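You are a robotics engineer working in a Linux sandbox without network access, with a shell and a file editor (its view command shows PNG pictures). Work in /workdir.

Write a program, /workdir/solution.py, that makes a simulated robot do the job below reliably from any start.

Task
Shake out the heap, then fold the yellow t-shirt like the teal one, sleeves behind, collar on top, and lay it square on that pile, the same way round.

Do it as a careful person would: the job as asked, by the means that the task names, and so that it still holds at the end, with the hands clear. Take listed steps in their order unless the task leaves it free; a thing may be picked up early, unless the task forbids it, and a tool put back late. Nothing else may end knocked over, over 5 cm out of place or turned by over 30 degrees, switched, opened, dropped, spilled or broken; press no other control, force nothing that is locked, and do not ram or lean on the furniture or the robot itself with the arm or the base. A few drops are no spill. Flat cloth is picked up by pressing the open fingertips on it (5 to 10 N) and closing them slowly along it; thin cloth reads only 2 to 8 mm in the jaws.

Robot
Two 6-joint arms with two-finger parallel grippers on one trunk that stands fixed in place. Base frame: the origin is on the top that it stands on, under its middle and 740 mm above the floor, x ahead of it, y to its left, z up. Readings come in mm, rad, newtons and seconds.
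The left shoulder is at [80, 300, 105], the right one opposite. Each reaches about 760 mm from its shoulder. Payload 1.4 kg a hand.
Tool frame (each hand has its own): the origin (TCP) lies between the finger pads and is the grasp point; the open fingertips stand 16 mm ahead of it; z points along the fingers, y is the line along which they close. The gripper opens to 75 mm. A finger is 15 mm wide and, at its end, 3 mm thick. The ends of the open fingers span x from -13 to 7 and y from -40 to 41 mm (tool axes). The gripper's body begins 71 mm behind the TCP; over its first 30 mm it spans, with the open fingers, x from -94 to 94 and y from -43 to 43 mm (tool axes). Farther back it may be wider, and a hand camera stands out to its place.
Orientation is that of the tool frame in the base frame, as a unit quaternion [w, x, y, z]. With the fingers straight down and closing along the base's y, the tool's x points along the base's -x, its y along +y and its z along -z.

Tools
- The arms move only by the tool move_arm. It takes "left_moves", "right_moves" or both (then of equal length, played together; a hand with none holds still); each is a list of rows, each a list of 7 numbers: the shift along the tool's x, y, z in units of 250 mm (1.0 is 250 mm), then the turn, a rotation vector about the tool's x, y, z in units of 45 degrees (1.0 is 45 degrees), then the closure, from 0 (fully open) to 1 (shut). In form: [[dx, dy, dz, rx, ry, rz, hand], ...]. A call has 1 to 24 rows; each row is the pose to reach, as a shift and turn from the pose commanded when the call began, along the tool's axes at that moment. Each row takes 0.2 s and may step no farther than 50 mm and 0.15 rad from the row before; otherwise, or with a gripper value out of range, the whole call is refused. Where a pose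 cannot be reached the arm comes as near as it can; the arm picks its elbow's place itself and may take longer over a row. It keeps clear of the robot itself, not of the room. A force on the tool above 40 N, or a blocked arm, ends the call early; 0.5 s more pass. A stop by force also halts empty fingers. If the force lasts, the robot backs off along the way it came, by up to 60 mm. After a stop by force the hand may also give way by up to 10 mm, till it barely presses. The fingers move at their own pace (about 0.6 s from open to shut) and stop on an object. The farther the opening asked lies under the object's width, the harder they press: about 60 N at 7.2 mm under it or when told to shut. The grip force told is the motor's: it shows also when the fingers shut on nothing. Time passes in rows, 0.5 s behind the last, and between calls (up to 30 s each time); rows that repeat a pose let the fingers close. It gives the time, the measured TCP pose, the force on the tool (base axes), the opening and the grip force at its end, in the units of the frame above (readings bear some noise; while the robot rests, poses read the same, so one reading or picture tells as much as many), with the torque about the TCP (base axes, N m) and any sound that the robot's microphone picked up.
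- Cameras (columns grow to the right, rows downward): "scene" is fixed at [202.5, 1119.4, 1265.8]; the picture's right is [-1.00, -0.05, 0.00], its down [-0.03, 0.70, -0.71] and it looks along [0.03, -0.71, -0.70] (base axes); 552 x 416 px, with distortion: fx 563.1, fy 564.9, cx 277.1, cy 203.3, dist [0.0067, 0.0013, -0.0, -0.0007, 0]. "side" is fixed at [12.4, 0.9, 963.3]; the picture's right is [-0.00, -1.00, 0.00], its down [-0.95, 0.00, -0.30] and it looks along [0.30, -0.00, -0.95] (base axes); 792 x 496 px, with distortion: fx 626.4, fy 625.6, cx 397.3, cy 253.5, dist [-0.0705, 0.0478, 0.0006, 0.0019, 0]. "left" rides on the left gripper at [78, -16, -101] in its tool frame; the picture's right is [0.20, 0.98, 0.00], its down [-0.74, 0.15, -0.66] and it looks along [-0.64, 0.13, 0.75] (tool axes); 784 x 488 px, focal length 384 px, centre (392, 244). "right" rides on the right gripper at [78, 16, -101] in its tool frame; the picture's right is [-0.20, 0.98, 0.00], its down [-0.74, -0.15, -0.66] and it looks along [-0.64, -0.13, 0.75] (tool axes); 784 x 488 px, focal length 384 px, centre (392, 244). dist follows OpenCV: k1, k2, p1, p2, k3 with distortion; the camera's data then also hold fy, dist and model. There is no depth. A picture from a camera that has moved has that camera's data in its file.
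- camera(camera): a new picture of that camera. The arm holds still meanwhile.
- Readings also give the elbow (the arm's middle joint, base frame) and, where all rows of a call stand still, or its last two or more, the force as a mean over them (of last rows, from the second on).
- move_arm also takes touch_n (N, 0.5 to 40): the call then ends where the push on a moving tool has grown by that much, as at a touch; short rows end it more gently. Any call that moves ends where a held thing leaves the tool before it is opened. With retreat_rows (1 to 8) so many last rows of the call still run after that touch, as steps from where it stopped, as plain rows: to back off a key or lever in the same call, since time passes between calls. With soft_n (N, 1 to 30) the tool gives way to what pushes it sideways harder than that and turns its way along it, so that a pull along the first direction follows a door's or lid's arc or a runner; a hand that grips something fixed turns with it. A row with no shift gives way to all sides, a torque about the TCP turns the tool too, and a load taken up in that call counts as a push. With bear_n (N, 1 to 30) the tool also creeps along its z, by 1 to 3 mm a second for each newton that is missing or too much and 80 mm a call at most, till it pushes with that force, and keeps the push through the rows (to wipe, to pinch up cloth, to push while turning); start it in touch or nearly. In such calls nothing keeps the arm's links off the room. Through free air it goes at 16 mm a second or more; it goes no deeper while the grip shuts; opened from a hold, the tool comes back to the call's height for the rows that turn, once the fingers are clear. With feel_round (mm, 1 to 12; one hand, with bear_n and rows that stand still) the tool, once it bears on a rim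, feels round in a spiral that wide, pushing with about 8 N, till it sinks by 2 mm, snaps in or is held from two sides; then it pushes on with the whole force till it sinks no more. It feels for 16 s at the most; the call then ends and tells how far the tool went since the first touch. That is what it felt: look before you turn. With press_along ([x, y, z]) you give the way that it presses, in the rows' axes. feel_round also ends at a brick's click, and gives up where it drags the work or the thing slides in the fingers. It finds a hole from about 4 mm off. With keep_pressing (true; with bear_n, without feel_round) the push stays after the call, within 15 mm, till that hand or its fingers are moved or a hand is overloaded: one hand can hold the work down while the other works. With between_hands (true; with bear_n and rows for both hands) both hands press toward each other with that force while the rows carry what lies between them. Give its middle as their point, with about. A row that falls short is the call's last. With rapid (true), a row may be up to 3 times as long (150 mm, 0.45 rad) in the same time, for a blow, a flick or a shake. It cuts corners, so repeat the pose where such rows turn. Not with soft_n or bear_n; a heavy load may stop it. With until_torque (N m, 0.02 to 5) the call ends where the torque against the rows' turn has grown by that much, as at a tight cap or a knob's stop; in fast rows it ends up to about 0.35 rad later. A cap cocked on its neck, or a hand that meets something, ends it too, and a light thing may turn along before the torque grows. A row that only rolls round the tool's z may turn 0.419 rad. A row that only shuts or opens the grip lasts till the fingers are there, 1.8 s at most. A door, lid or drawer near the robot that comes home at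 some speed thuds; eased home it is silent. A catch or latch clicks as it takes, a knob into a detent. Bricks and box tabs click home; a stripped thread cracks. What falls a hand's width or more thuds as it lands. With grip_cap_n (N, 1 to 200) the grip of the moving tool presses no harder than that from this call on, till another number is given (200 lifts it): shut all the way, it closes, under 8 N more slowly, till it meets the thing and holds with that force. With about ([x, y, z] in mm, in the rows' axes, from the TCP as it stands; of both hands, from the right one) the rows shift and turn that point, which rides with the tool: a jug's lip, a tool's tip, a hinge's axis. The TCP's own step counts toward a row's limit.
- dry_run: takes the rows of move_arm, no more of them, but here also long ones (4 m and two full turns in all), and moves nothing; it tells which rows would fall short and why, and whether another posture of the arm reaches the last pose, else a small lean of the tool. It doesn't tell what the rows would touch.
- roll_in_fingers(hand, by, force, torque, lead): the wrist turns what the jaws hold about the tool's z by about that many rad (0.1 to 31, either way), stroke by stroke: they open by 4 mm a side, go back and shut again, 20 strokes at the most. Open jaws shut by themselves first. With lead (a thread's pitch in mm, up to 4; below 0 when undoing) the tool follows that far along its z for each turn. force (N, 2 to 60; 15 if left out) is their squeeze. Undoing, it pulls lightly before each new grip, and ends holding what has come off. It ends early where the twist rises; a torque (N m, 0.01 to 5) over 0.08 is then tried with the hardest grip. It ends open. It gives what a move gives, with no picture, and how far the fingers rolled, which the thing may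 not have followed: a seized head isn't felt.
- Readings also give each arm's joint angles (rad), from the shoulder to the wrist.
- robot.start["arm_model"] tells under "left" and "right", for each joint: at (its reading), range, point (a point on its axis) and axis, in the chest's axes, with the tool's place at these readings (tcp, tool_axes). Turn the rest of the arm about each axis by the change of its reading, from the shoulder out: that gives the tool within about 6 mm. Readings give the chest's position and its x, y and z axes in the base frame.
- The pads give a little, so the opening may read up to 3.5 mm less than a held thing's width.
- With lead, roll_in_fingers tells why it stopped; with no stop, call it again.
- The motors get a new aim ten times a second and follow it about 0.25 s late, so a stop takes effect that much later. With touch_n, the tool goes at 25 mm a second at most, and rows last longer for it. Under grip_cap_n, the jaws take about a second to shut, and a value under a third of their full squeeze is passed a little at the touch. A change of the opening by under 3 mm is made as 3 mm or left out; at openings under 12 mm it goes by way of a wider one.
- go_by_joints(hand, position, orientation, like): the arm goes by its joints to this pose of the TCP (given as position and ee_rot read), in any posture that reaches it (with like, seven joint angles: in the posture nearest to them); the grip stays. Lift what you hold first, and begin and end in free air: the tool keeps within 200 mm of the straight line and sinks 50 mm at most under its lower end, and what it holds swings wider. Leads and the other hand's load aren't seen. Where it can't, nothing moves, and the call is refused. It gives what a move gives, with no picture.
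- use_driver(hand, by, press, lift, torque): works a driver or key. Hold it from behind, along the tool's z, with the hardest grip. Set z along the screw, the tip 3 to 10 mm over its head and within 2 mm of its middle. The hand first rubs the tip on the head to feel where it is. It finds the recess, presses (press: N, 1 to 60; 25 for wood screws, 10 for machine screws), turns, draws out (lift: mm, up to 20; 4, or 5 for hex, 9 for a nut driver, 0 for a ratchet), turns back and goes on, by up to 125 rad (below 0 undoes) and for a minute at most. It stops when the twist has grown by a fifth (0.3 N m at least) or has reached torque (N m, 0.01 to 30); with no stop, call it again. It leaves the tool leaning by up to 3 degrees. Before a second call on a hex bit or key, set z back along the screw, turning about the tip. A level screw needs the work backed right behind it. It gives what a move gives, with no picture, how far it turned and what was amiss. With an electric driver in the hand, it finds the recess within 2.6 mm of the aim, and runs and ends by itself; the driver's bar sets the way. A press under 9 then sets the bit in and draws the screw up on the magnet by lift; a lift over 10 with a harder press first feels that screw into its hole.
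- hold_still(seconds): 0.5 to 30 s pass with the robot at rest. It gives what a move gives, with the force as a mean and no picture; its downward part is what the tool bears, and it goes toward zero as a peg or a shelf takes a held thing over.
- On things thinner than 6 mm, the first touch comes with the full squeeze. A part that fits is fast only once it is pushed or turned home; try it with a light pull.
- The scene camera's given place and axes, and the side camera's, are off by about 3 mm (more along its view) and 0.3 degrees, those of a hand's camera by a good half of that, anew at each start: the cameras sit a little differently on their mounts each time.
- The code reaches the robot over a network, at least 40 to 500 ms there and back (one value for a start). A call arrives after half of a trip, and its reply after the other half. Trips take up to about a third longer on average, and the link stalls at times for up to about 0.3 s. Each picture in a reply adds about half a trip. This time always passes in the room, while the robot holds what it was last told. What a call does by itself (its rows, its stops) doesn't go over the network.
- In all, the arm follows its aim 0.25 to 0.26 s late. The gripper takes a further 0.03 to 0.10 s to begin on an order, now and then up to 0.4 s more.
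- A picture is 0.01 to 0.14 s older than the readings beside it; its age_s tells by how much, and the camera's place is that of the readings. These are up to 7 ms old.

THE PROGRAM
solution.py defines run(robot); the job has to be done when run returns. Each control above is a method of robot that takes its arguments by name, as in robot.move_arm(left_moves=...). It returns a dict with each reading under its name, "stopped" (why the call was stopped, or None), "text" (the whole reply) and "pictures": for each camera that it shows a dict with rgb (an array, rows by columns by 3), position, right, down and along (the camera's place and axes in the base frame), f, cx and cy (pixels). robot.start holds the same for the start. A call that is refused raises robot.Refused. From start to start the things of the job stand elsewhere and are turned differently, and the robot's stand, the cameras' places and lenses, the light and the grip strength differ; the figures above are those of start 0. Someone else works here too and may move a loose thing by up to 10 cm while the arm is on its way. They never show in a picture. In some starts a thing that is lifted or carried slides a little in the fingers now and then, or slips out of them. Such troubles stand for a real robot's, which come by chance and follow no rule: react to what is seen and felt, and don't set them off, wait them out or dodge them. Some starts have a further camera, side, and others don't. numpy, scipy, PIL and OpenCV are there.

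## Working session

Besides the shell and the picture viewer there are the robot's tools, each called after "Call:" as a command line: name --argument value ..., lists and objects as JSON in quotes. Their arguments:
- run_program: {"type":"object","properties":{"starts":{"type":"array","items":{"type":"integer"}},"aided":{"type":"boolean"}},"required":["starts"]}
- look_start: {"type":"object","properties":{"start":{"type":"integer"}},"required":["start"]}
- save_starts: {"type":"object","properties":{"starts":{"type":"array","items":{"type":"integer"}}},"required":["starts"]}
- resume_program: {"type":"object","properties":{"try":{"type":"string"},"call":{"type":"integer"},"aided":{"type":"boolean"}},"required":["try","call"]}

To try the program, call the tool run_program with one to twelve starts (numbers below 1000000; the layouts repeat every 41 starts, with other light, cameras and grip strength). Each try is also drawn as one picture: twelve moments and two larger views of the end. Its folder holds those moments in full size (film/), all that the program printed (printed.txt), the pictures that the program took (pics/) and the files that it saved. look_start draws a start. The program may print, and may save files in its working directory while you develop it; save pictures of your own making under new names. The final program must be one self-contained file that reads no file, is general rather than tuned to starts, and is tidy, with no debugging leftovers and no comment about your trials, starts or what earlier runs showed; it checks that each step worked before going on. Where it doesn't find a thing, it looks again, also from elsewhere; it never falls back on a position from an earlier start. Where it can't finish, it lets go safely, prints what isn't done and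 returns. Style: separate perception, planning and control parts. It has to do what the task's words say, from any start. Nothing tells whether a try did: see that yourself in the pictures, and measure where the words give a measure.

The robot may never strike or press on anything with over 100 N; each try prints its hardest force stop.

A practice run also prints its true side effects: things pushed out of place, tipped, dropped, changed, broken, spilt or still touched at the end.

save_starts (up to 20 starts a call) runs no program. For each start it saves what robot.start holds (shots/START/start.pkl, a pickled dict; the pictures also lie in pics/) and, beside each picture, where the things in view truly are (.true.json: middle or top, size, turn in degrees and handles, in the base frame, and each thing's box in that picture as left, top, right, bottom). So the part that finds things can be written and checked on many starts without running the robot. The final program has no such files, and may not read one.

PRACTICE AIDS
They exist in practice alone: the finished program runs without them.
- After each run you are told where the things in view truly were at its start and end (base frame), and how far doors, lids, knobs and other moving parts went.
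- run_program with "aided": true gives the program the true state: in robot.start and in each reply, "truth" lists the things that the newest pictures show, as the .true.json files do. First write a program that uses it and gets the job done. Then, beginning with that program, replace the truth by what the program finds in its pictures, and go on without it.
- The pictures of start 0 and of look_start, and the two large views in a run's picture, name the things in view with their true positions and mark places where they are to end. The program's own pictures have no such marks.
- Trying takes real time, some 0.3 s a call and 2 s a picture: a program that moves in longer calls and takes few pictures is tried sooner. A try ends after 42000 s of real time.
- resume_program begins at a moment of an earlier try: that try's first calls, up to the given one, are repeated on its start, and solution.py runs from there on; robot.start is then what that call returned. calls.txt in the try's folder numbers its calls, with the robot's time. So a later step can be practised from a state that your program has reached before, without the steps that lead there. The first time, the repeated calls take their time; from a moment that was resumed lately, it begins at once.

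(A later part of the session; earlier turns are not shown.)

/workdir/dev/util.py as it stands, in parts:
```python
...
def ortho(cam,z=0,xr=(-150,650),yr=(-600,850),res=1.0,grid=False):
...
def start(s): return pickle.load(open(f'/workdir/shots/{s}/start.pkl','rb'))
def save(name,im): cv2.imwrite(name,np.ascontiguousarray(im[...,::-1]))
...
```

```bash
cd /workdir; grep wall runs/0{06,07,08,09,10,11,12,13}*/printed.txt; cat runs/006*/printed.txt | cut -c1-260 | grep -v -E "^(right_|chest|left_elbow|left_joint|right joints|left joints|left_wrist|left_ee)"
```

```text
runs/006_start0/printed.txt:wall 800.4032607078552
runs/006_start0/printed.txt:wall 840.7031767368317
runs/006_start14/printed.txt:wall 800.6290857791901
runs/006_start14/printed.txt:wall 840.3777406215668
runs/006_start17/printed.txt:wall 799.7655007839203
runs/006_start17/printed.txt:wall 839.0879194736481
runs/006_start18/printed.txt:wall 812.9849882125854
runs/006_start18/printed.txt:wall 862.4847590923309
runs/006_start19/printed.txt:wall 812.4941642284393
runs/006_start19/printed.txt:wall 863.8151078224182
runs/006_start2/printed.txt:wall 800.4260168075562
runs/006_start2/printed.txt:wall 847.3773102760315
runs/006_start20/printed.txt:wall 799.8900818824768
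runs/006_start20/printed.txt:wall 842.4387483596802
runs/006_start5/printed.txt:wall 799.7666063308716
runs/006_start5/printed.txt:wall 839.1583871841431
wall 800.4032607078552
every row is in reach
left hand would fall short: row 1 (row 1: joint 4 at its end (1 is at the shoulder); short by 701.0 mm and 0.0 rad; no clear posture reaches the last pose from here)
t=3.0 real 1.7 rows 10 None | right cmd [ 200. -560.  220.] got [198.9, -557.7, 216.8] ang 0.9 gap 75.0 F [-0.2, -1.4, 0.3]
t=4.9 real 1.1 rows 6 None | left cmd [250. 100. 120.] got [248.2, 101.5, 121.0] ang 0.6 gap 75.0 F [-1.0, 0.3, 0.0]
t=5.9 real 0.6 rows 2 None | left cmd [250. 100.  40.] got [251.0, 97.5, 45.3] ang 0.9 gap 75.0 F [0.7, -0.3, 1.6]
t=6.7 real 0.7 rows 1 None | left cmd [250. 100.  22.] got [250.2, 98.2, 25.8] ang 0.7 gap 75.0 F [0.7, -0.3, 0.8]
t=7.5 real 0.5 rows 1 None | left cmd [250. 100.  18.] got [250.1, 98.5, 21.8] ang 0.7 gap 75.0 F [-0.1, 0.0, -0.2]
t=8.3 real 0.5 rows 1 None | left cmd [250. 100.  14.] got [250.0, 97.7, 18.2] ang 0.8 gap 75.0 F [-0.3, 0.0, 0.6]
t=9.1 real 0.5 rows 1 None | left cmd [250. 100.  10.] got [250.7, 97.4, 16.9] ang 0.8 gap 74.9 F [0.4, -0.5, 5.4]
t=9.9 real 0.5 rows 1 None | left cmd [250. 100.   6.] got [250.8, 97.4, 16.8] ang 0.8 gap 74.9 F [1.0, -0.5, 8.6]
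t=10.7 real 0.5 rows 1 None | left cmd [250. 100.   2.] got [250.9, 97.5, 16.6] ang 0.8 gap 74.9 F [2.1, -0.4, 11.1]
t=11.5 real 0.5 rows 1 None | left cmd [250. 100.  -2.] got [250.8, 97.5, 16.5] ang 0.8 gap 74.9 F [2.3, -1.0, 12.7]
t=12.3 real 0.7 rows 1 None | left cmd [250. 100.  -6.] got [250.5, 97.3, 16.3] ang 0.9 gap 74.9 F [0.4, 0.0, 16.3]
t=13.7 real 1.0 rows 2 None | left cmd [250. 100.  -6.] got [248.2, 92.6, 15.2] ang 2.4 gap 0.0 F [0.3, -1.5, 14.4]
t=14.7 real 0.7 rows 2 None | left cmd [250. 100.  60.] got [246.1, 99.7, 55.6] ang 0.9 gap 0.0 F [-1.0, 1.1, -1.2]
t=16.0 real 0.8 rows 1 None | left cmd [250. 100.  40.] got [249.8, 98.2, 43.4] ang 0.8 gap 75.0 F [0.0, -0.9, 0.4]
t=18.1 real 1.3 rows 1 stopped in row 1 (left hand): the force on the tool changed by as much as was asked; the commanded pose now lies on the row's line, as far along as the tool got | left cmd [250. 100.   0.] got [249.4, 98.0, 17.3] ang 0.8 gap 75.0 F [0.1,
time: 18.1
left_position: [249.4, 98.0, 17.3]
left_ft_force: [0.1, 0.6, 0.9]
left_finger_gap: 75.0
left_finger_force: 0.1
stopped in row 1 (left hand): the force on the tool changed by as much as was asked; the commanded pose now lies on the row's line, as far along as the tool got
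t=18.9 real 0.7 rows 1 None | left cmd [250. 100.  60.] got [247.7, 100.9, 54.6] ang 1.5 gap 75.0 F [-0.5, -0.2, -1.4]
t=20.5 real 1.0 rows 5 None | left cmd [450. 100. 120.] got [448.1, 97.5, 119.7] ang 0.9 gap 75.0 F [-3.2, 1.6, -2.1]
t=21.5 real 0.6 rows 2 None | left cmd [450. 100.  40.] got [451.3, 96.7, 45.0] ang 0.7 gap 75.0 F [1.2, -0.8, 1.4]
t=22.2 real 0.5 rows 1 None | left cmd [450. 100.  22.] got [451.0, 97.8, 26.2] ang 0.5 gap 75.0 F [3.4, -1.9, 0.5]
t=23.1 real 0.5 rows 1 None | left cmd [450. 100.  18.] got [450.8, 97.9, 22.6] ang 0.5 gap 75.0 F [0.1, -0.8, 1.4]
t=23.8 real 0.5 rows 1 None | left cmd [450. 100.  14.] got [450.8, 98.2, 19.3] ang 0.5 gap 75.0 F [-0.3, -1.6, 0.9]
t=24.6 real 0.7 rows 1 None | left cmd [450. 100.  10.] got [450.7, 98.4, 15.9] ang 0.5 gap 75.0 F [0.8, -1.7, 2.3]
t=25.4 real 0.5 rows 1 None | left cmd [450. 100.   6.] got [450.7, 98.4, 15.8] ang 0.5 gap 75.0 F [1.8, -1.5, 5.6]
t=26.2 real 0.6 rows 1 None | left cmd [450. 100.   2.] got [450.7, 98.4, 15.5] ang 0.4 gap 75.0 F [1.6, -1.0, 7.2]
t=27.0 real 0.5 rows 1 None | left cmd [450. 100.  -2.] got [450.4, 98.4, 15.3] ang 0.5 gap 74.9 F [0.9, 0.3, 9.5]
t=28.0 real 0.7 rows 1 None | left cmd [450. 100.  -6.] got [450.4, 98.4, 15.1] ang 0.6 gap 74.9 F [0.5, 0.1, 11.1]
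t=29.4 real 0.9 rows 2 None | left cmd [450. 100.  -6.] got [447.2, 86.8, 13.8] ang 2.9 gap 0.0 F [-3.2, -1.6, 7.6]
t=30.4 real 0.9 rows 2 None | left cmd [450. 100.  60.] got [445.7, 99.1, 48.2] ang 2.0 gap 0.0 F [-1.3, 0.3, -1.5]
t=31.7 real 0.8 rows 1 None | left cmd [450. 100.  40.] got [449.7, 98.5, 37.9] ang 0.8 gap 74.9 F [1.7, -0.9, 0.7]
t=33.9 real 1.4 rows 1 stopped in row 1 (left hand): the force on the tool changed by as much as was asked; the commanded pose now lies on the row's line, as far along as the tool got | left cmd [450. 100.   0.] got [450.4, 97.3, 16.1] ang 0.2 gap 74.9 F [-0.3
time: 33.9
left_position: [450.4, 97.3, 16.1]
left_ft_force: [-0.3, -0.5, 0.1]
left_finger_gap: 74.9
left_finger_force: 0.1
stopped in row 1 (left hand): the force on the tool changed by as much as was asked; the commanded pose now lies on the row's line, as far along as the tool got
t=34.7 real 0.5 rows 1 None | left cmd [450. 100.  60.] got [446.3, 100.0, 50.2] ang 1.2 gap 74.9 F [-1.8, 0.1, -1.6]
t=36.5 real 1.3 rows 6 None | left cmd [200. 180. 120.] got [204.3, 178.7, 120.6] ang 0.6 gap 74.9 F [0.0, -0.3, 0.8]
t=37.5 real 0.6 rows 2 None | left cmd [200. 180.  40.] got [203.1, 178.9, 43.5] ang 0.6 gap 74.9 F [-0.4, -0.9, 0.7]
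t=38.3 real 0.5 rows 1 None | left cmd [200. 180.  22.] got [202.4, 179.5, 25.3] ang 0.4 gap 74.9 F [0.3, -0.2, 1.4]
t=39.1 real 0.5 rows 1 None | left cmd [200. 180.  18.] got [202.3, 179.6, 20.8] ang 0.4 gap 74.9 F [-0.4, 1.2, 0.9]
t=39.9 real 0.5 rows 1 None | left cmd [200. 180.  14.] got [201.7, 179.6, 17.4] ang 0.4 gap 74.9 F [0.9, 1.2, 4.6]
t=40.7 real 0.7 rows 1 None | left cmd [200. 180.  10.] got [201.7, 179.6, 17.3] ang 0.4 gap 74.9 F [0.8, 0.0, 8.1]
t=41.5 real 0.5 rows 1 None | left cmd [200. 180.   6.] got [201.9, 179.8, 17.2] ang 0.4 gap 74.7 F [1.3, 0.4, 10.9]
t=42.2 real 0.5 rows 1 None | left cmd [200. 180.   2.] got [202.2, 179.9, 17.0] ang 0.3 gap 74.6 F [1.1, 1.0, 14.0]
t=43.0 real 0.6 rows 1 None | left cmd [200. 180.  -2.] got [202.2, 179.5, 16.8] ang 0.3 gap 74.6 F [2.2, 1.4, 19.3]
t=43.9 real 0.5 rows 1 None | left cmd [200. 180.  -6.] got [202.2, 179.5, 16.7] ang 0.4 gap 74.6 F [2.7, 1.7, 22.2]
t=45.6 real 1.2 rows 2 None | left cmd [200. 180.  -6.] got [199.5, 172.6, 15.0] ang 2.2 gap 0.0 F [-1.1, -0.1, 21.2]
t=46.6 real 0.9 rows 2 None | left cmd [200. 180.  60.] got [197.1, 179.7, 56.0] ang 0.8 gap 0.0 F [-0.2, 0.5, -2.1]
t=47.9 real 0.8 rows 1 None | left cmd [200. 180.  40.] got [200.4, 178.4, 42.8] ang 0.5 gap 74.6 F [0.3, -0.5, 1.7]
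t=50.0 real 1.2 rows 1 stopped in row 1 (left hand): the force on the tool changed by as much as was asked; the commanded pose now lies on the row's line, as far along as the tool got | left cmd [200. 180.   0.] got [200.4, 178.5, 17.0] ang 0.4 gap 74.6 F [-0.
time: 50.0
left_position: [200.4, 178.5, 17.0]
left_ft_force: [-0.3, 0.0, 1.2]
left_finger_gap: 74.6
left_finger_force: 0.1
stopped in row 1 (left hand): the force on the tool changed by as much as was asked; the commanded pose now lies on the row's line, as far along as the tool got
t=50.8 real 0.5 rows 1 None | left cmd [200. 180.  60.] got [196.5, 181.6, 56.9] ang 0.8 gap 74.6 F [-0.9, 1.1, -1.3]
t=51.6 real 0.7 rows 1 None | left cmd [200. 180.  25.] got [200.0, 179.5, 29.2] ang 0.3 gap 74.6 F [-0.2, -0.4, 1.2]
t=53.0 real 0.9 rows 4 None | left cmd [200. 180.  25.] got [199.8, 180.0, 17.0] ang 0.3 gap 74.6 F [-1.6, -0.2, 3.9]
time: 53.0
left_position: [199.8, 180.0, 17.0]
left_ft_force: [-1.6, -0.2, 3.9]
left_mean force: [-0.13, -0.71, 2.28]
left_finger_gap: 74.6
left_finger_force: 0.0
t=54.1 real 0.8 rows 1 None | left cmd [200. 180.  25.] got [200.0, 179.2, 15.7] ang 0.4 gap 0.0 F [-0.2, -0.6, 2.6]
time: 54.1
left_position: [200.0, 179.2, 15.7]
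left_ft_force: [-0.2, -0.6, 2.6]
left_finger_gap: 0.0
left_finger_force: 46.0
t=55.1 real 0.6 rows 2 None | left cmd [200. 180. 100.] got [197.2, 182.2, 83.4] ang 0.9 gap 0.0 F [-0.6, 0.1, -1.0]
t=56.4 real 0.7 rows 1 None | left cmd [200. 180. 100.] got [198.7, 181.5, 84.7] ang 0.7 gap 75.0 F [0.1, -0.3, -0.2]
t=57.5 real 0.9 rows 1 None | left cmd [200. 180. 100.] got [198.8, 181.5, 84.7] ang 0.7 gap 0.0 F [0.0, 0.0, -0.9]
t=58.5 real 0.6 rows 1 None | left cmd [200. 180. 100.] got [198.8, 181.5, 84.7] ang 0.7 gap 38.1 F [-0.9, -0.2, -0.6]
time: 59.6
left_position: [296.9, 198.9, 100.0]
left_ft_force: [-1.7, 0.0, -1.9]
left_finger_gap: 38.1
left_finger_force: 0.1
wall 840.7031767368317
wall 800.6290857791901
every row is in reach
left hand would fall short: row 1 (row 1: joint 4 at its end (1 is at the shoulder); short by 705.0 mm and 0.0 rad; no clear posture reaches the last pose from here)
t=2.8 real 1.6 rows 10 None | right cmd [ 200. -560.  220.] got [198.9, -558.2, 216.9] ang 1.1 gap 75.0 F [0.0, 0.9, -0.3]
t=4.6 real 1.1 rows 6 None | left cmd [250. 100. 120.] got [253.9, 102.0, 120.4] ang 0.5 gap 75.0 F [-0.8, 0.9, -1.0]
t=5.6 real 0.6 rows 2 None | left cmd [250. 100.  40.] got [254.5, 98.6, 47.0] ang 1.1 gap 75.0 F [0.3, -0.2, 0.9]
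t=6.4 real 0.8 rows 1 None | left cmd [250. 100.  22.] got [253.3, 99.9, 27.4] ang 0.9 gap 75.0 F [0.6, -0.8, 1.1]
t=7.2 real 0.5 rows 1 None | left cmd [250. 100.  18.] got [252.7, 99.7, 23.2] ang 0.8 gap 75.0 F [-0.5, -0.6, 0.2]
t=8.0 real 0.5 rows 1 None | left cmd [250. 100.  14.] got [252.4, 99.4, 18.5] ang 0.8 gap 75.0 F [0.9, -0.5, 2.7]
t=8.8 real 0.5 rows 1 None | left cmd [250. 100.  10.] got [252.4, 99.3, 18.1] ang 0.8 gap 74.8 F [-0.5, -0.8, 5.0]
t=9.6 real 0.5 rows 1 None | left cmd [250. 100.   6.] got [252.3, 99.0, 17.8] ang 0.7 gap 74.8 F [2.2, -1.4, 9.2]
t=10.4 real 0.5 rows 1 None | left cmd [250. 100.   2.] got [252.3, 99.0, 17.6] ang 0.7 gap 74.8 F [1.8, -0.5, 11.7]
t=11.2 real 0.5 rows 1 None | left cmd [250. 100.  -2.] got [252.2, 98.9, 17.4] ang 0.7 gap 74.8 F [1.9, -0.9, 13.4]
t=12.0 real 0.8 rows 1 None | left cmd [250. 100.  -6.] got [251.8, 99.1, 17.0] ang 0.9 gap 74.8 F [1.9, -0.4, 16.4]
t=13.4 real 1.0 rows 2 None | left cmd [250. 100.  -6.] got [252.6, 96.8, 17.1] ang 1.3 gap 0.0 F [0.9, 0.1, 14.6]
t=14.4 real 0.7 rows 2 None | left cmd [250. 100.  60.] got [249.1, 100.7, 53.1] ang 0.9 gap 0.0 F [0.0, 0.2, -1.1]
t=15.2 real 0.5 rows 1 None | left cmd [250. 100.  40.] got [252.7, 96.0, 43.7] ang 1.0 gap 75.0 F [1.4, -1.0, 0.0]
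t=17.2 real 1.3 rows 1 stopped in row 1 (left hand): the force on the tool changed by as much as was asked; the commanded pose now lies on the row's line, as far along as the tool got | left cmd [250. 100.   0.] got [251.2, 97.2, 18.5] ang 0.3 gap 75.0 F [-1.2
time: 17.2
left_position: [251.2, 97.2, 18.5]
left_ft_force: [-1.2, 1.5, 0.4]
left_finger_gap: 75.0
left_finger_force: 0.0
stopped in row 1 (left hand): the force on the tool changed by as much as was asked; the commanded pose now lies on the row's line, as far along as the tool got
t=18.0 real 0.8 rows 1 None | left cmd [250. 100.  60.] got [250.2, 101.5, 56.1] ang 0.9 gap 75.0 F [-1.6, 1.2, -1.1]
t=19.6 real 1.0 rows 5 None | left cmd [450. 100. 120.] got [448.6, 101.6, 122.5] ang 0.8 gap 75.0 F [-3.7, 0.9, -0.7]
t=20.6 real 0.6 rows 2 None | left cmd [450. 100.  40.] got [451.9, 100.8, 47.7] ang 0.9 gap 75.0 F [2.6, -1.5, 1.1]
t=21.4 real 0.5 rows 1 None | left cmd [450. 100.  22.] got [450.7, 101.5, 28.9] ang 0.7 gap 75.0 F [0.2, 0.7, 1.9]
t=22.2 real 0.5 rows 1 None | left cmd [450. 100.  18.] got [450.2, 101.6, 24.8] ang 0.8 gap 75.0 F [1.2, -1.0, 2.0]
t=23.0 real 0.5 rows 1 None | left cmd [450. 100.  14.] got [450.1, 101.6, 20.1] ang 0.7 gap 75.0 F [-0.7, -0.2, 3.2]
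t=23.8 real 0.8 rows 1 None | left cmd [450. 100.  10.] got [450.1, 101.5, 19.8] ang 0.7 gap 74.8 F [1.3, 0.0, 4.9]
t=24.6 real 0.5 rows 1 None | left cmd [450. 100.   6.] got [449.9, 101.2, 19.7] ang 0.7 gap 74.8 F [2.2, -0.8, 7.6]
t=25.4 real 0.6 rows 1 None | left cmd [450. 100.   2.] got [449.8, 101.1, 19.2] ang 0.6 gap 74.8 F [2.4, -0.7, 9.0]
t=26.2 real 0.6 rows 1 None | left cmd [450. 100.  -2.] got [449.7, 101.1, 18.8] ang 0.9 gap 74.8 F [1.8, 1.0, 9.9]
t=27.0 real 0.6 rows 1 None | left cmd [450. 100.  -6.] got [449.6, 101.0, 18.6] ang 1.1 gap 74.8 F [0.9, 0.3, 11.8]
t=28.4 real 1.0 rows 2 None | left cmd [450. 100.  -6.] got [451.6, 99.0, 18.6] ang 1.9 gap 0.0 F [-0.8, -0.7, 9.2]
t=29.4 real 1.0 rows 2 None | left cmd [450. 100.  60.] got [448.6, 101.2, 57.2] ang 0.6 gap 0.0 F [-2.7, 1.9, -0.5]
t=30.3 real 0.6 rows 1 None | left cmd [450. 100.  40.] got [452.8, 100.2, 47.2] ang 0.7 gap 74.2 F [-1.0, 0.9, 0.1]
t=32.5 real 1.3 rows 1 stopped in row 1 (left hand): the force on the tool changed by as much as was asked; the commanded pose now lies on the row's line, as far along as the tool got | left cmd [450. 100.   0.] got [450.3, 100.6, 20.7] ang 0.1 gap 74.2 F [-3.
time: 32.5
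left_position: [450.3, 100.6, 20.7]
left_ft_force: [-3.4, 1.0, -0.8]
left_finger_gap: 74.2
left_finger_force: 0.0
stopped in row 1 (left hand): the force on the tool changed by as much as was asked; the commanded pose now lies on the row's line, as far along as the tool got
t=33.3 real 0.5 rows 1 None | left cmd [450. 100.  60.] got [449.5, 101.7, 47.3] ang 1.3 gap 74.2 F [-1.0, 0.6, -2.0]
t=35.1 real 1.1 rows 6 None | left cmd [200. 180. 120.] got [200.8, 180.3, 120.6] ang 0.3 gap 74.2 F [1.3, -0.5, 0.9]
t=36.1 real 0.9 rows 2 None | left cmd [200. 180.  40.] got [197.2, 180.2, 43.2] ang 0.5 gap 74.2 F [0.1, 0.6, 0.9]
t=36.9 real 0.5 rows 1 None | left cmd [200. 180.  22.] got [197.3, 180.1, 25.6] ang 0.3 gap 74.2 F [0.9, -0.6, 1.2]
t=37.7 real 0.5 rows 1 None | left cmd [200. 180.  18.] got [197.2, 180.2, 20.4] ang 0.3 gap 74.2 F [-0.9, 1.1, 0.0]
t=38.5 real 0.5 rows 1 None | left cmd [200. 180.  14.] got [197.8, 180.2, 17.7] ang 0.3 gap 74.2 F [-0.6, 0.0, 5.8]
t=39.3 real 0.5 rows 1 None | left cmd [200. 180.  10.] got [198.0, 180.4, 17.5] ang 0.4 gap 74.2 F [-1.1, -0.8, 8.3]
t=40.1 real 0.5 rows 1 None | left cmd [200. 180.   6.] got [197.7, 180.1, 17.3] ang 0.3 gap 74.0 F [-1.2, -0.9, 12.4]
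t=40.9 real 0.5 rows 1 None | left cmd [200. 180.   2.] got [197.8, 180.3, 17.0] ang 0.3 gap 74.0 F [-2.4, -2.0, 16.9]
t=41.7 real 0.8 rows 1 None | left cmd [200. 180.  -2.] got [197.8, 180.3, 16.7] ang 0.3 gap 74.0 F [-1.8, -2.4, 19.9]
t=42.5 real 0.5 rows 1 None | left cmd [200. 180.  -6.] got [197.4, 180.8, 15.7] ang 0.4 gap 73.8 F [-4.3, -2.4, 24.4]
< truncated lines 165-577 >
...[0.9, -1.8, 17.5]
t=14.2 real 1.0 rows 2 None | left cmd [250. 100.  -6.] got [252.1, 96.7, 15.8] ang 1.2 gap 0.0 F [0.3, -1.6, 14.6]
t=15.2 real 0.7 rows 2 None | left cmd [250. 100.  60.] got [247.2, 102.8, 55.7] ang 0.8 gap 0.0 F [0.4, 0.3, -1.4]
t=16.1 real 0.6 rows 1 None | left cmd [250. 100.  40.] got [250.5, 99.5, 44.8] ang 0.7 gap 75.0 F [0.3, -0.3, 1.4]
t=18.3 real 1.7 rows 1 stopped in row 1 (left hand): the force on the tool changed by as much as was asked; the commanded pose now lies on the row's line, as far along as the tool got | left cmd [250. 100.   0.] got [250.0, 99.0, 17.2] ang 0.5 gap 74.8 F [0.3,
time: 18.3
left_position: [250.0, 99.0, 17.2]
left_ft_force: [0.3, -1.1, 1.0]
left_finger_gap: 74.8
left_finger_force: 0.0
stopped in row 1 (left hand): the force on the tool changed by as much as was asked; the commanded pose now lies on the row's line, as far along as the tool got
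t=19.1 real 0.6 rows 1 None | left cmd [250. 100.  60.] got [248.4, 101.6, 54.4] ang 1.2 gap 75.0 F [-0.4, 0.3, -1.3]
t=20.8 real 1.0 rows 5 None | left cmd [450. 100. 120.] got [449.8, 100.9, 118.8] ang 0.8 gap 75.0 F [-3.1, 1.7, -1.6]
t=21.9 real 0.7 rows 2 None | left cmd [450. 100.  40.] got [451.9, 99.2, 44.7] ang 0.7 gap 75.0 F [1.6, -1.2, 1.7]
t=22.7 real 0.8 rows 1 None | left cmd [450. 100.  22.] got [451.2, 99.7, 27.4] ang 0.6 gap 75.0 F [1.0, -0.4, 0.9]
t=23.6 real 0.6 rows 1 None | left cmd [450. 100.  18.] got [450.8, 99.5, 23.2] ang 0.5 gap 75.0 F [-1.5, -0.2, 1.6]
t=24.4 real 0.6 rows 1 None | left cmd [450. 100.  14.] got [451.6, 99.2, 18.8] ang 0.5 gap 75.0 F [0.1, 0.3, 1.7]
t=25.3 real 0.6 rows 1 None | left cmd [450. 100.  10.] got [451.7, 99.4, 18.5] ang 0.5 gap 74.8 F [1.7, -0.9, 6.4]
t=26.1 real 0.6 rows 1 None | left cmd [450. 100.   6.] got [451.2, 98.7, 18.3] ang 0.5 gap 74.8 F [1.6, -1.0, 8.8]
t=27.0 real 0.6 rows 1 None | left cmd [450. 100.   2.] got [451.1, 98.7, 18.1] ang 0.6 gap 74.8 F [2.2, 0.3, 8.8]
t=27.8 real 0.9 rows 1 None | left cmd [450. 100.  -2.] got [451.0, 98.6, 17.9] ang 0.7 gap 74.8 F [0.6, -1.1, 10.9]
t=28.7 real 0.6 rows 1 None | left cmd [450. 100.  -6.] got [451.1, 98.6, 17.4] ang 0.9 gap 74.8 F [0.7, 0.6, 11.4]
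t=30.3 real 1.1 rows 2 None | left cmd [450. 100.  -6.] got [452.9, 95.7, 17.4] ang 1.8 gap 0.0 F [-0.8, 0.3, 8.7]
t=31.4 real 0.7 rows 2 None | left cmd [450. 100.  60.] got [447.2, 101.2, 50.8] ang 1.7 gap 0.0 F [-0.5, 0.2, -2.0]
t=32.2 real 0.5 rows 1 None | left cmd [450. 100.  40.] got [450.4, 99.4, 40.1] ang 0.5 gap 74.4 F [2.5, -0.6, 0.0]
t=34.4 real 1.5 rows 1 stopped in row 1 (left hand): the force on the tool changed by as much as was asked; the commanded pose now lies on the row's line, as far along as the tool got | left cmd [450. 100.   0.] got [451.1, 100.2, 18.9] ang 0.3 gap 74.4 F [-3.
time: 34.4
left_position: [451.1, 100.2, 18.9]
left_ft_force: [-3.5, 2.0, -0.7]
left_finger_gap: 74.4
left_finger_force: 0.1
stopped in row 1 (left hand): the force on the tool changed by as much as was asked; the commanded pose now lies on the row's line, as far along as the tool got
t=35.2 real 0.5 rows 1 None | left cmd [450. 100.  60.] got [447.2, 101.8, 48.2] ang 1.9 gap 74.4 F [-1.3, -0.2, -0.3]
t=37.1 real 1.1 rows 6 None | left cmd [200. 180. 120.] got [204.5, 179.9, 120.9] ang 0.4 gap 74.4 F [2.4, -0.9, 0.9]
t=38.1 real 0.7 rows 2 None | left cmd [200. 180.  40.] got [200.8, 180.4, 44.1] ang 0.2 gap 74.4 F [0.4, -0.5, 0.3]
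t=39.0 real 0.7 rows 1 None | left cmd [200. 180.  22.] got [200.1, 180.7, 26.6] ang 0.4 gap 74.4 F [1.0, -0.1, 1.7]
t=39.9 real 0.5 rows 1 None | left cmd [200. 180.  18.] got [201.0, 180.8, 22.5] ang 0.3 gap 74.4 F [0.5, 0.0, 0.9]
t=40.7 real 0.5 rows 1 None | left cmd [200. 180.  14.] got [199.8, 180.6, 18.0] ang 0.4 gap 74.4 F [0.5, -0.6, 0.5]
t=41.5 real 0.5 rows 1 None | left cmd [200. 180.  10.] got [200.8, 180.1, 16.3] ang 0.4 gap 74.4 F [-1.2, 0.0, 5.2]
t=42.4 real 0.6 rows 1 None | left cmd [200. 180.   6.] got [200.8, 180.1, 16.1] ang 0.4 gap 74.4 F [-0.6, -0.6, 6.8]
t=43.3 real 0.6 rows 1 None | left cmd [200. 180.   2.] got [200.8, 179.9, 15.6] ang 0.4 gap 74.4 F [-1.0, -0.7, 13.4]
t=44.1 real 0.7 rows 1 None | left cmd [200. 180.  -2.] got [201.2, 180.3, 15.4] ang 0.3 gap 74.4 F [0.1, -0.5, 17.1]
t=45.0 real 0.5 rows 1 None | left cmd [200. 180.  -6.] got [201.0, 180.1, 15.3] ang 0.3 gap 74.4 F [0.0, -0.4, 20.3]
t=46.4 real 1.0 rows 2 None | left cmd [200. 180.  -6.] got [201.9, 178.3, 15.5] ang 0.5 gap 0.0 F [-0.5, -0.4, 20.6]
t=47.5 real 0.7 rows 2 None | left cmd [200. 180.  60.] got [198.1, 181.9, 58.3] ang 1.1 gap 0.0 F [-0.1, 1.6, -2.0]
t=48.8 real 0.8 rows 1 None | left cmd [200. 180.  40.] got [199.2, 180.3, 45.3] ang 0.3 gap 75.0 F [0.1, 0.5, 0.3]
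t=51.1 real 1.6 rows 1 stopped in row 1 (left hand): the force on the tool changed by as much as was asked; the commanded pose now lies on the row's line, as far along as the tool got | left cmd [200. 180.   0.] got [199.1, 180.3, 16.5] ang 0.4 gap 75.0 F [0.7
time: 51.1
left_position: [199.1, 180.3, 16.5]
left_ft_force: [0.7, -0.2, 1.0]
left_finger_gap: 75.0
left_finger_force: 0.1
stopped in row 1 (left hand): the force on the tool changed by as much as was asked; the commanded pose now lies on the row's line, as far along as the tool got
t=51.9 real 0.6 rows 1 None | left cmd [200. 180.  60.] got [198.4, 180.3, 54.2] ang 1.0 gap 75.0 F [-0.3, 0.6, -1.4]
t=52.8 real 0.5 rows 1 None | left cmd [200. 180.  25.] got [200.6, 179.5, 26.6] ang 0.1 gap 75.0 F [0.3, -0.5, 2.0]
t=54.2 real 0.9 rows 4 None | left cmd [200. 180.  25.] got [199.7, 179.8, 16.0] ang 0.2 gap 75.0 F [-1.1, -0.9, 6.4]
time: 54.2
left_position: [199.7, 179.8, 16.0]
left_ft_force: [-1.1, -0.9, 6.4]
left_mean force: [-0.01, -0.28, 3.46]
left_finger_gap: 75.0
left_finger_force: 0.1
t=55.7 real 1.2 rows 1 None | left cmd [200. 180.  25.] got [200.1, 179.6, 16.0] ang 0.2 gap 0.0 F [0.1, -1.1, 5.8]
time: 55.7
left_position: [200.1, 179.6, 16.0]
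left_ft_force: [0.1, -1.1, 5.8]
left_finger_gap: 0.0
left_finger_force: 39.6
t=56.8 real 0.7 rows 2 None | left cmd [200. 180. 100.] got [197.1, 182.6, 81.7] ang 1.1 gap 0.0 F [-0.3, 0.9, -1.8]
t=58.0 real 0.7 rows 1 None | left cmd [200. 180. 100.] got [197.1, 183.0, 83.2] ang 1.0 gap 75.0 F [0.1, 0.1, -0.7]
t=59.3 real 0.8 rows 1 None | left cmd [200. 180. 100.] got [197.1, 182.8, 83.3] ang 1.0 gap 0.0 F [0.2, 0.1, -1.2]
t=60.5 real 1.0 rows 1 None | left cmd [200. 180. 100.] got [197.2, 182.8, 83.4] ang 0.9 gap 38.1 F [-1.4, 0.1, -0.4]
time: 61.6
left_position: [298.1, 200.2, 99.5]
left_ft_force: [-3.1, 0.8, -1.3]
left_finger_gap: 38.1
left_finger_force: 0.1
wall 842.4387483596802
wall 799.7666063308716
every row is in reach
left hand would fall short: row 1 (row 1: joint 4 at its end (1 is at the shoulder); short by 698.0 mm and 0.0 rad; no clear posture reaches the last pose from here)
t=2.9 real 1.7 rows 10 None | right cmd [ 200. -560.  220.] got [199.5, -558.5, 217.0] ang 1.0 gap 75.0 F [1.0, -0.8, 1.9]
t=4.7 real 1.1 rows 6 None | left cmd [250. 100. 120.] got [249.4, 100.8, 116.3] ang 0.5 gap 75.0 F [0.1, -0.2, -0.5]
t=5.6 real 0.7 rows 2 None | left cmd [250. 100.  40.] got [250.0, 97.7, 44.0] ang 0.9 gap 75.0 F [0.4, 0.0, 1.2]
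t=6.4 real 0.7 rows 1 None | left cmd [250. 100.  22.] got [247.9, 98.7, 26.0] ang 0.6 gap 75.0 F [-0.6, 0.8, 0.5]
t=7.2 real 0.5 rows 1 None | left cmd [250. 100.  18.] got [248.7, 98.4, 22.3] ang 0.6 gap 75.0 F [0.0, -0.3, 0.8]
t=7.9 real 0.5 rows 1 None | left cmd [250. 100.  14.] got [248.9, 98.0, 18.1] ang 0.6 gap 75.0 F [-0.6, -0.6, 0.8]
t=8.7 real 0.5 rows 1 None | left cmd [250. 100.  10.] got [249.1, 97.9, 17.6] ang 0.7 gap 75.0 F [-0.8, 0.4, 5.5]
t=9.4 real 0.5 rows 1 None | left cmd [250. 100.   6.] got [249.4, 98.2, 17.4] ang 0.7 gap 74.9 F [1.6, -0.4, 7.7]
t=10.2 real 0.5 rows 1 None | left cmd [250. 100.   2.] got [249.1, 97.9, 17.1] ang 0.7 gap 74.9 F [1.8, 0.6, 11.7]
t=11.0 real 0.5 rows 1 None | left cmd [250. 100.  -2.] got [249.0, 97.5, 16.7] ang 0.7 gap 74.9 F [1.2, 0.8, 12.6]
t=11.7 real 0.7 rows 1 None | left cmd [250. 100.  -6.] got [248.8, 97.4, 16.3] ang 0.9 gap 74.9 F [1.0, -0.1, 15.3]
t=13.1 real 0.9 rows 2 None | left cmd [250. 100.  -6.] got [247.0, 94.0, 15.8] ang 2.1 gap 0.0 F [0.4, -0.9, 14.6]
t=14.1 real 0.7 rows 2 None | left cmd [250. 100.  60.] got [247.3, 100.5, 56.0] ang 1.3 gap 0.0 F [0.0, 0.0, -0.7]
t=15.3 real 1.1 rows 1 None | left cmd [250. 100.  40.] got [248.0, 99.9, 42.8] ang 0.1 gap 74.9 F [0.5, -1.1, 0.7]
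t=17.4 real 1.4 rows 1 stopped in row 1 (left hand): the force on the tool changed by as much as was asked; the commanded pose now lies on the row's line, as far along as the tool got | left cmd [250. 100.   0.] got [249.0, 99.3, 18.5] ang 0.4 gap 74.9 F [1.3,
time: 17.4
left_position: [249.0, 99.3, 18.5]
left_ft_force: [1.3, 0.8, 1.4]
left_finger_gap: 74.9
left_finger_force: 0.0
stopped in row 1 (left hand): the force on the tool changed by as much as was asked; the commanded pose now lies on the row's line, as far along as the tool got
t=18.2 real 0.7 rows 1 None | left cmd [250. 100.  60.] got [248.2, 101.4, 54.7] ang 1.2 gap 74.9 F [-0.4, 0.4, -2.2]
t=19.7 real 1.0 rows 5 None | left cmd [450. 100. 120.] got [447.0, 97.3, 119.8] ang 0.9 gap 74.9 F [-4.3, 2.1, -2.0]
t=20.7 real 0.6 rows 2 None | left cmd [450. 100.  40.] got [451.4, 97.9, 43.6] ang 0.6 gap 74.9 F [1.3, -1.5, 0.4]
t=21.4 real 0.5 rows 1 None | left cmd [450. 100.  22.] got [451.9, 98.1, 28.0] ang 0.6 gap 74.9 F [0.2, -0.2, 0.9]
t=22.2 real 0.5 rows 1 None | left cmd [450. 100.  18.] got [451.4, 98.5, 23.1] ang 0.6 gap 74.9 F [1.0, 0.0, 0.6]
t=23.0 real 0.5 rows 1 None | left cmd [450. 100.  14.] got [452.2, 98.1, 19.9] ang 0.6 gap 74.9 F [-1.1, 0.8, 3.2]
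t=23.7 real 0.7 rows 1 None | left cmd [450. 100.  10.] got [452.2, 98.1, 19.7] ang 0.5 gap 74.9 F [1.6, -0.3, 5.3]
t=24.5 real 0.5 rows 1 None | left cmd [450. 100.   6.] got [451.9, 97.8, 19.0] ang 0.4 gap 74.9 F [1.8, -0.2, 7.4]
t=25.2 real 0.5 rows 1 None | left cmd [450. 100.   2.] got [451.8, 97.7, 18.5] ang 0.5 gap 74.9 F [1.8, -0.2, 9.4]
t=26.0 real 0.6 rows 1 None | left cmd [450. 100.  -2.] got [451.8, 97.4, 18.4] ang 0.6 gap 74.9 F [1.6, -0.4, 10.6]
t=26.8 real 0.5 rows 1 None | left cmd [450. 100.  -6.] got [451.5, 97.0, 17.9] ang 1.0 gap 74.9 F [0.9, 0.0, 12.3]
t=28.1 real 0.9 rows 2 None | left cmd [450. 100.  -6.] got [454.9, 94.9, 17.9] ang 2.1 gap 0.0 F [0.4, -0.6, 10.7]
t=29.1 real 1.0 rows 2 None | left cmd [450. 100.  60.] got [447.2, 100.8, 49.9] ang 1.5 gap 0.0 F [-0.7, 0.2, -2.0]
t=30.4 real 0.8 rows 1 None | left cmd [450. 100.  40.] got [450.7, 98.8, 39.3] ang 0.3 gap 75.0 F [1.3, -0.6, 0.7]
t=32.3 real 1.2 rows 1 stopped in row 1 (left hand): the force on the tool changed by as much as was asked; the commanded pose now lies on the row's line, as far along as the tool got | left cmd [450. 100.   0.] got [450.6, 99.6, 19.7] ang 0.2 gap 75.0 F [-2.6
time: 32.3
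left_position: [450.6, 99.6, 19.7]
left_ft_force: [-2.6, 0.7, 0.2]
left_finger_gap: 75.0
left_finger_force: 0.1
stopped in row 1 (left hand): the force on the tool changed by as much as was asked; the commanded pose now lies on the row's line, as far along as the tool got
t=33.1 real 0.5 rows 1 None | left cmd [450. 100.  60.] got [449.1, 100.9, 50.1] ang 1.5 gap 75.0 F [-1.3, 0.9, -1.1]
t=34.8 real 1.1 rows 6 None | left cmd [200. 180. 120.] got [203.2, 176.6, 121.9] ang 0.3 gap 75.0 F [1.9, -1.1, 0.3]
t=35.8 real 0.9 rows 2 None | left cmd [200. 180.  40.] got [200.1, 177.7, 44.5] ang 0.6 gap 75.0 F [0.7, 0.4, 1.6]
t=36.5 real 0.5 rows 1 None | left cmd [200. 180.  22.] got [200.2, 177.7, 25.5] ang 0.4 gap 75.0 F [-0.1, 0.0, 0.6]
t=37.3 real 0.5 rows 1 None | left cmd [200. 180.  18.] got [200.5, 177.6, 21.3] ang 0.4 gap 75.0 F [-0.7, 0.2, 1.6]
t=38.1 real 0.5 rows 1 None | left cmd [200. 180.  14.] got [199.8, 178.5, 17.9] ang 0.3 gap 75.0 F [-0.7, -1.4, 1.8]
t=38.8 real 0.5 rows 1 None | left cmd [200. 180.  10.] got [199.9, 178.3, 17.7] ang 0.3 gap 74.9 F [0.7, -0.3, 6.6]
t=39.6 real 0.5 rows 1 None | left cmd [200. 180.   6.] got [199.9, 178.2, 17.4] ang 0.3 gap 74.9 F [1.3, 0.7, 9.3]
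t=40.4 real 0.5 rows 1 None | left cmd [200. 180.   2.] got [200.1, 178.1, 17.0] ang 0.3 gap 74.9 F [1.3, -0.3, 13.7]
t=41.1 real 0.7 rows 1 None | left cmd [200. 180.  -2.] got [199.9, 177.9, 16.7] ang 0.3 gap 74.9 F [1.2, 1.6, 15.6]
t=41.9 real 0.5 rows 1 None | left cmd [200. 180.  -6.] got [199.8, 177.9, 16.2] ang 0.6 gap 74.7 F [1.0, 0.9, 20.7]
t=43.2 real 0.9 rows 2 None | left cmd [200. 180.  -6.] got [198.6, 174.6, 15.8] ang 1.8 gap 0.0 F [-0.3, -1.6, 20.3]
t=44.2 real 0.7 rows 2 None | left cmd [200. 180.  60.] got [198.8, 180.5, 58.7] ang 1.2 gap 0.0 F [-0.3, -0.9, -1.6]
t=45.0 real 0.5 rows 1 None | left cmd [200. 180.  40.] got [202.2, 177.6, 45.4] ang 0.4 gap 75.0 F [-0.1, -0.2, 1.5]
t=47.1 real 1.3 rows 1 stopped in row 1 (left hand): the force on the tool changed by as much as was asked; the commanded pose now lies on the row's line, as far along as the tool got | left cmd [200. 180.   0.] got [200.0, 179.6, 17.6] ang 0.4 gap 75.0 F [-2.
time: 47.1
left_position: [200.0, 179.6, 17.6]
left_ft_force: [-2.0, 0.8, 0.2]
left_finger_gap: 75.0
left_finger_force: 0.1
stopped in row 1 (left hand): the force on the tool changed by as much as was asked; the commanded pose now lies on the row's line, as far along as the tool got
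t=47.8 real 0.7 rows 1 None | left cmd [200. 180.  60.] got [197.8, 182.6, 56.3] ang 0.8 gap 75.0 F [-0.9, 0.2, -1.9]
t=48.6 real 0.5 rows 1 None | left cmd [200. 180.  25.] got [200.2, 180.0, 29.5] ang 0.4 gap 75.0 F [0.1, -0.2, 1.1]
t=49.9 real 0.9 rows 4 None | left cmd [200. 180.  25.] got [199.9, 180.7, 17.3] ang 0.2 gap 75.0 F [0.0, -0.4, 5.3]
time: 49.9
left_position: [199.9, 180.7, 17.3]
left_ft_force: [0.0, -0.4, 5.3]
left_mean force: [-0.24, -0.23, 2.29]
left_finger_gap: 75.0
left_finger_force: 0.2
t=51.1 real 0.8 rows 1 None | left cmd [200. 180.  25.] got [199.4, 180.1, 16.6] ang 0.3 gap 0.0 F [0.3, -2.3, 4.2]
time: 51.1
left_position: [199.4, 180.1, 16.6]
left_ft_force: [0.3, -2.3, 4.2]
left_finger_gap: 0.0
left_finger_force: 40.7
t=52.1 real 0.6 rows 2 None | left cmd [200. 180. 100.] got [197.6, 182.6, 81.4] ang 1.0 gap 0.0 F [0.2, -0.5, -1.4]
t=53.2 real 0.7 rows 1 None | left cmd [200. 180. 100.] got [198.2, 183.8, 83.5] ang 0.8 gap 75.0 F [0.4, 0.1, -1.8]
t=54.4 real 0.9 rows 1 None | left cmd [200. 180. 100.] got [198.2, 183.7, 83.6] ang 0.7 gap 0.0 F [-0.6, 0.3, -0.7]
t=55.5 real 0.7 rows 1 None | left cmd [200. 180. 100.] got [198.2, 183.6, 83.7] ang 0.7 gap 38.1 F [-0.3, 0.2, -0.1]
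time: 56.5
left_position: [298.5, 200.2, 99.7]
left_ft_force: [-1.7, 1.4, -0.7]
left_finger_gap: 38.1
left_finger_force: 0.1
wall 839.1583871841431grep: runs/007*/printed.txt: No such file or directory
grep: runs/008*/printed.txt: No such file or directory
grep: runs/009*/printed.txt: No such file or directory
grep: runs/010*/printed.txt: No such file or directory
grep: runs/011*/printed.txt: No such file or directory
grep: runs/012*/printed.txt: No such file or directory
grep: runs/013*/printed.txt: No such file or directory
```

```bash
cd /workdir; python3 -c "
import sys,os; sys.path.insert(0,'dev')
from util import *
S=sorted(int(s) for s in os.listdir('shots'))
H=np.zeros((400,500,3),np.float32)
rows=[]
for s in S:
    d=start(s)
    for c in ('side','scene'):
        cam=d['pictures'][c]
        im=ortho(cam,z=0,xr=(100,520),yr=(-350,600),res=2).astype(np.float32)
        im=cv2.GaussianBlur(im,(0,0),0.8)
        L=np.log(im+4); a=L[...,0]-L[...,1]; b=L[...,1]-L[...,2]
        ok=im.sum(-1)>60
        tab=ok[:,220:290]&(b[:,220:290]>0.15)&(a[:,220:290]>0.12)
        if tab.sum()<100: continue
        ta,tb=np.median(a[:,220:290][tab]),np.median(b[:,220:290][tab])
        y=ok&(b-a>0.6)&(a>-0.1); t=ok&(a<-0.35)
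        rows.append([ta,tb,np.median(a[y]),np.median(b[y]),np.median(a[t]) if t.any() else np.nan,np.median(b[t]) if t.any() else np.nan])
        h=np.histogram2d(b[ok],a[ok],bins=(400,500),range=((-0.5,2.5),(-2,1.5)))[0]
        H[...,0 if c=='side' else 1]+=h
rows=np.array(rows); print(np.nanpercentile(rows,[0,5,50,95,100],axis=0).round(2))
V=(np.log1p(H)/np.log1p(H.max())*400).clip(0,255).astype(np.uint8)
for v in np.arange(-2,1.6,.5): x=int((v+2)/3.5*499); V[:,x,2]=255; cv2.putText(V,str(v),(x,10),0,.35,(255,255,255))
for v in np.arange(-.5,2.5,.5): x=int((v+.5)/3*399); V[x,:,2]=255; cv2.putText(V,str(v),(0,x),0,.35,(255,255,255))
save('tmp/a.png',V)
" 2>&1 | grep -v -i warn | tail
```

```text
[[ 0.12  0.16  0.09  0.84 -0.79 -0.08]
 [ 0.14  0.18  0.1   0.87 -0.76 -0.06]
 [ 0.19  0.25  0.16  0.93 -0.67  0.  ]
 [ 0.24  0.32  0.21  1.01 -0.47  0.05]
 [ 0.28  0.36  0.24  1.05 -0.42  0.08]]
```

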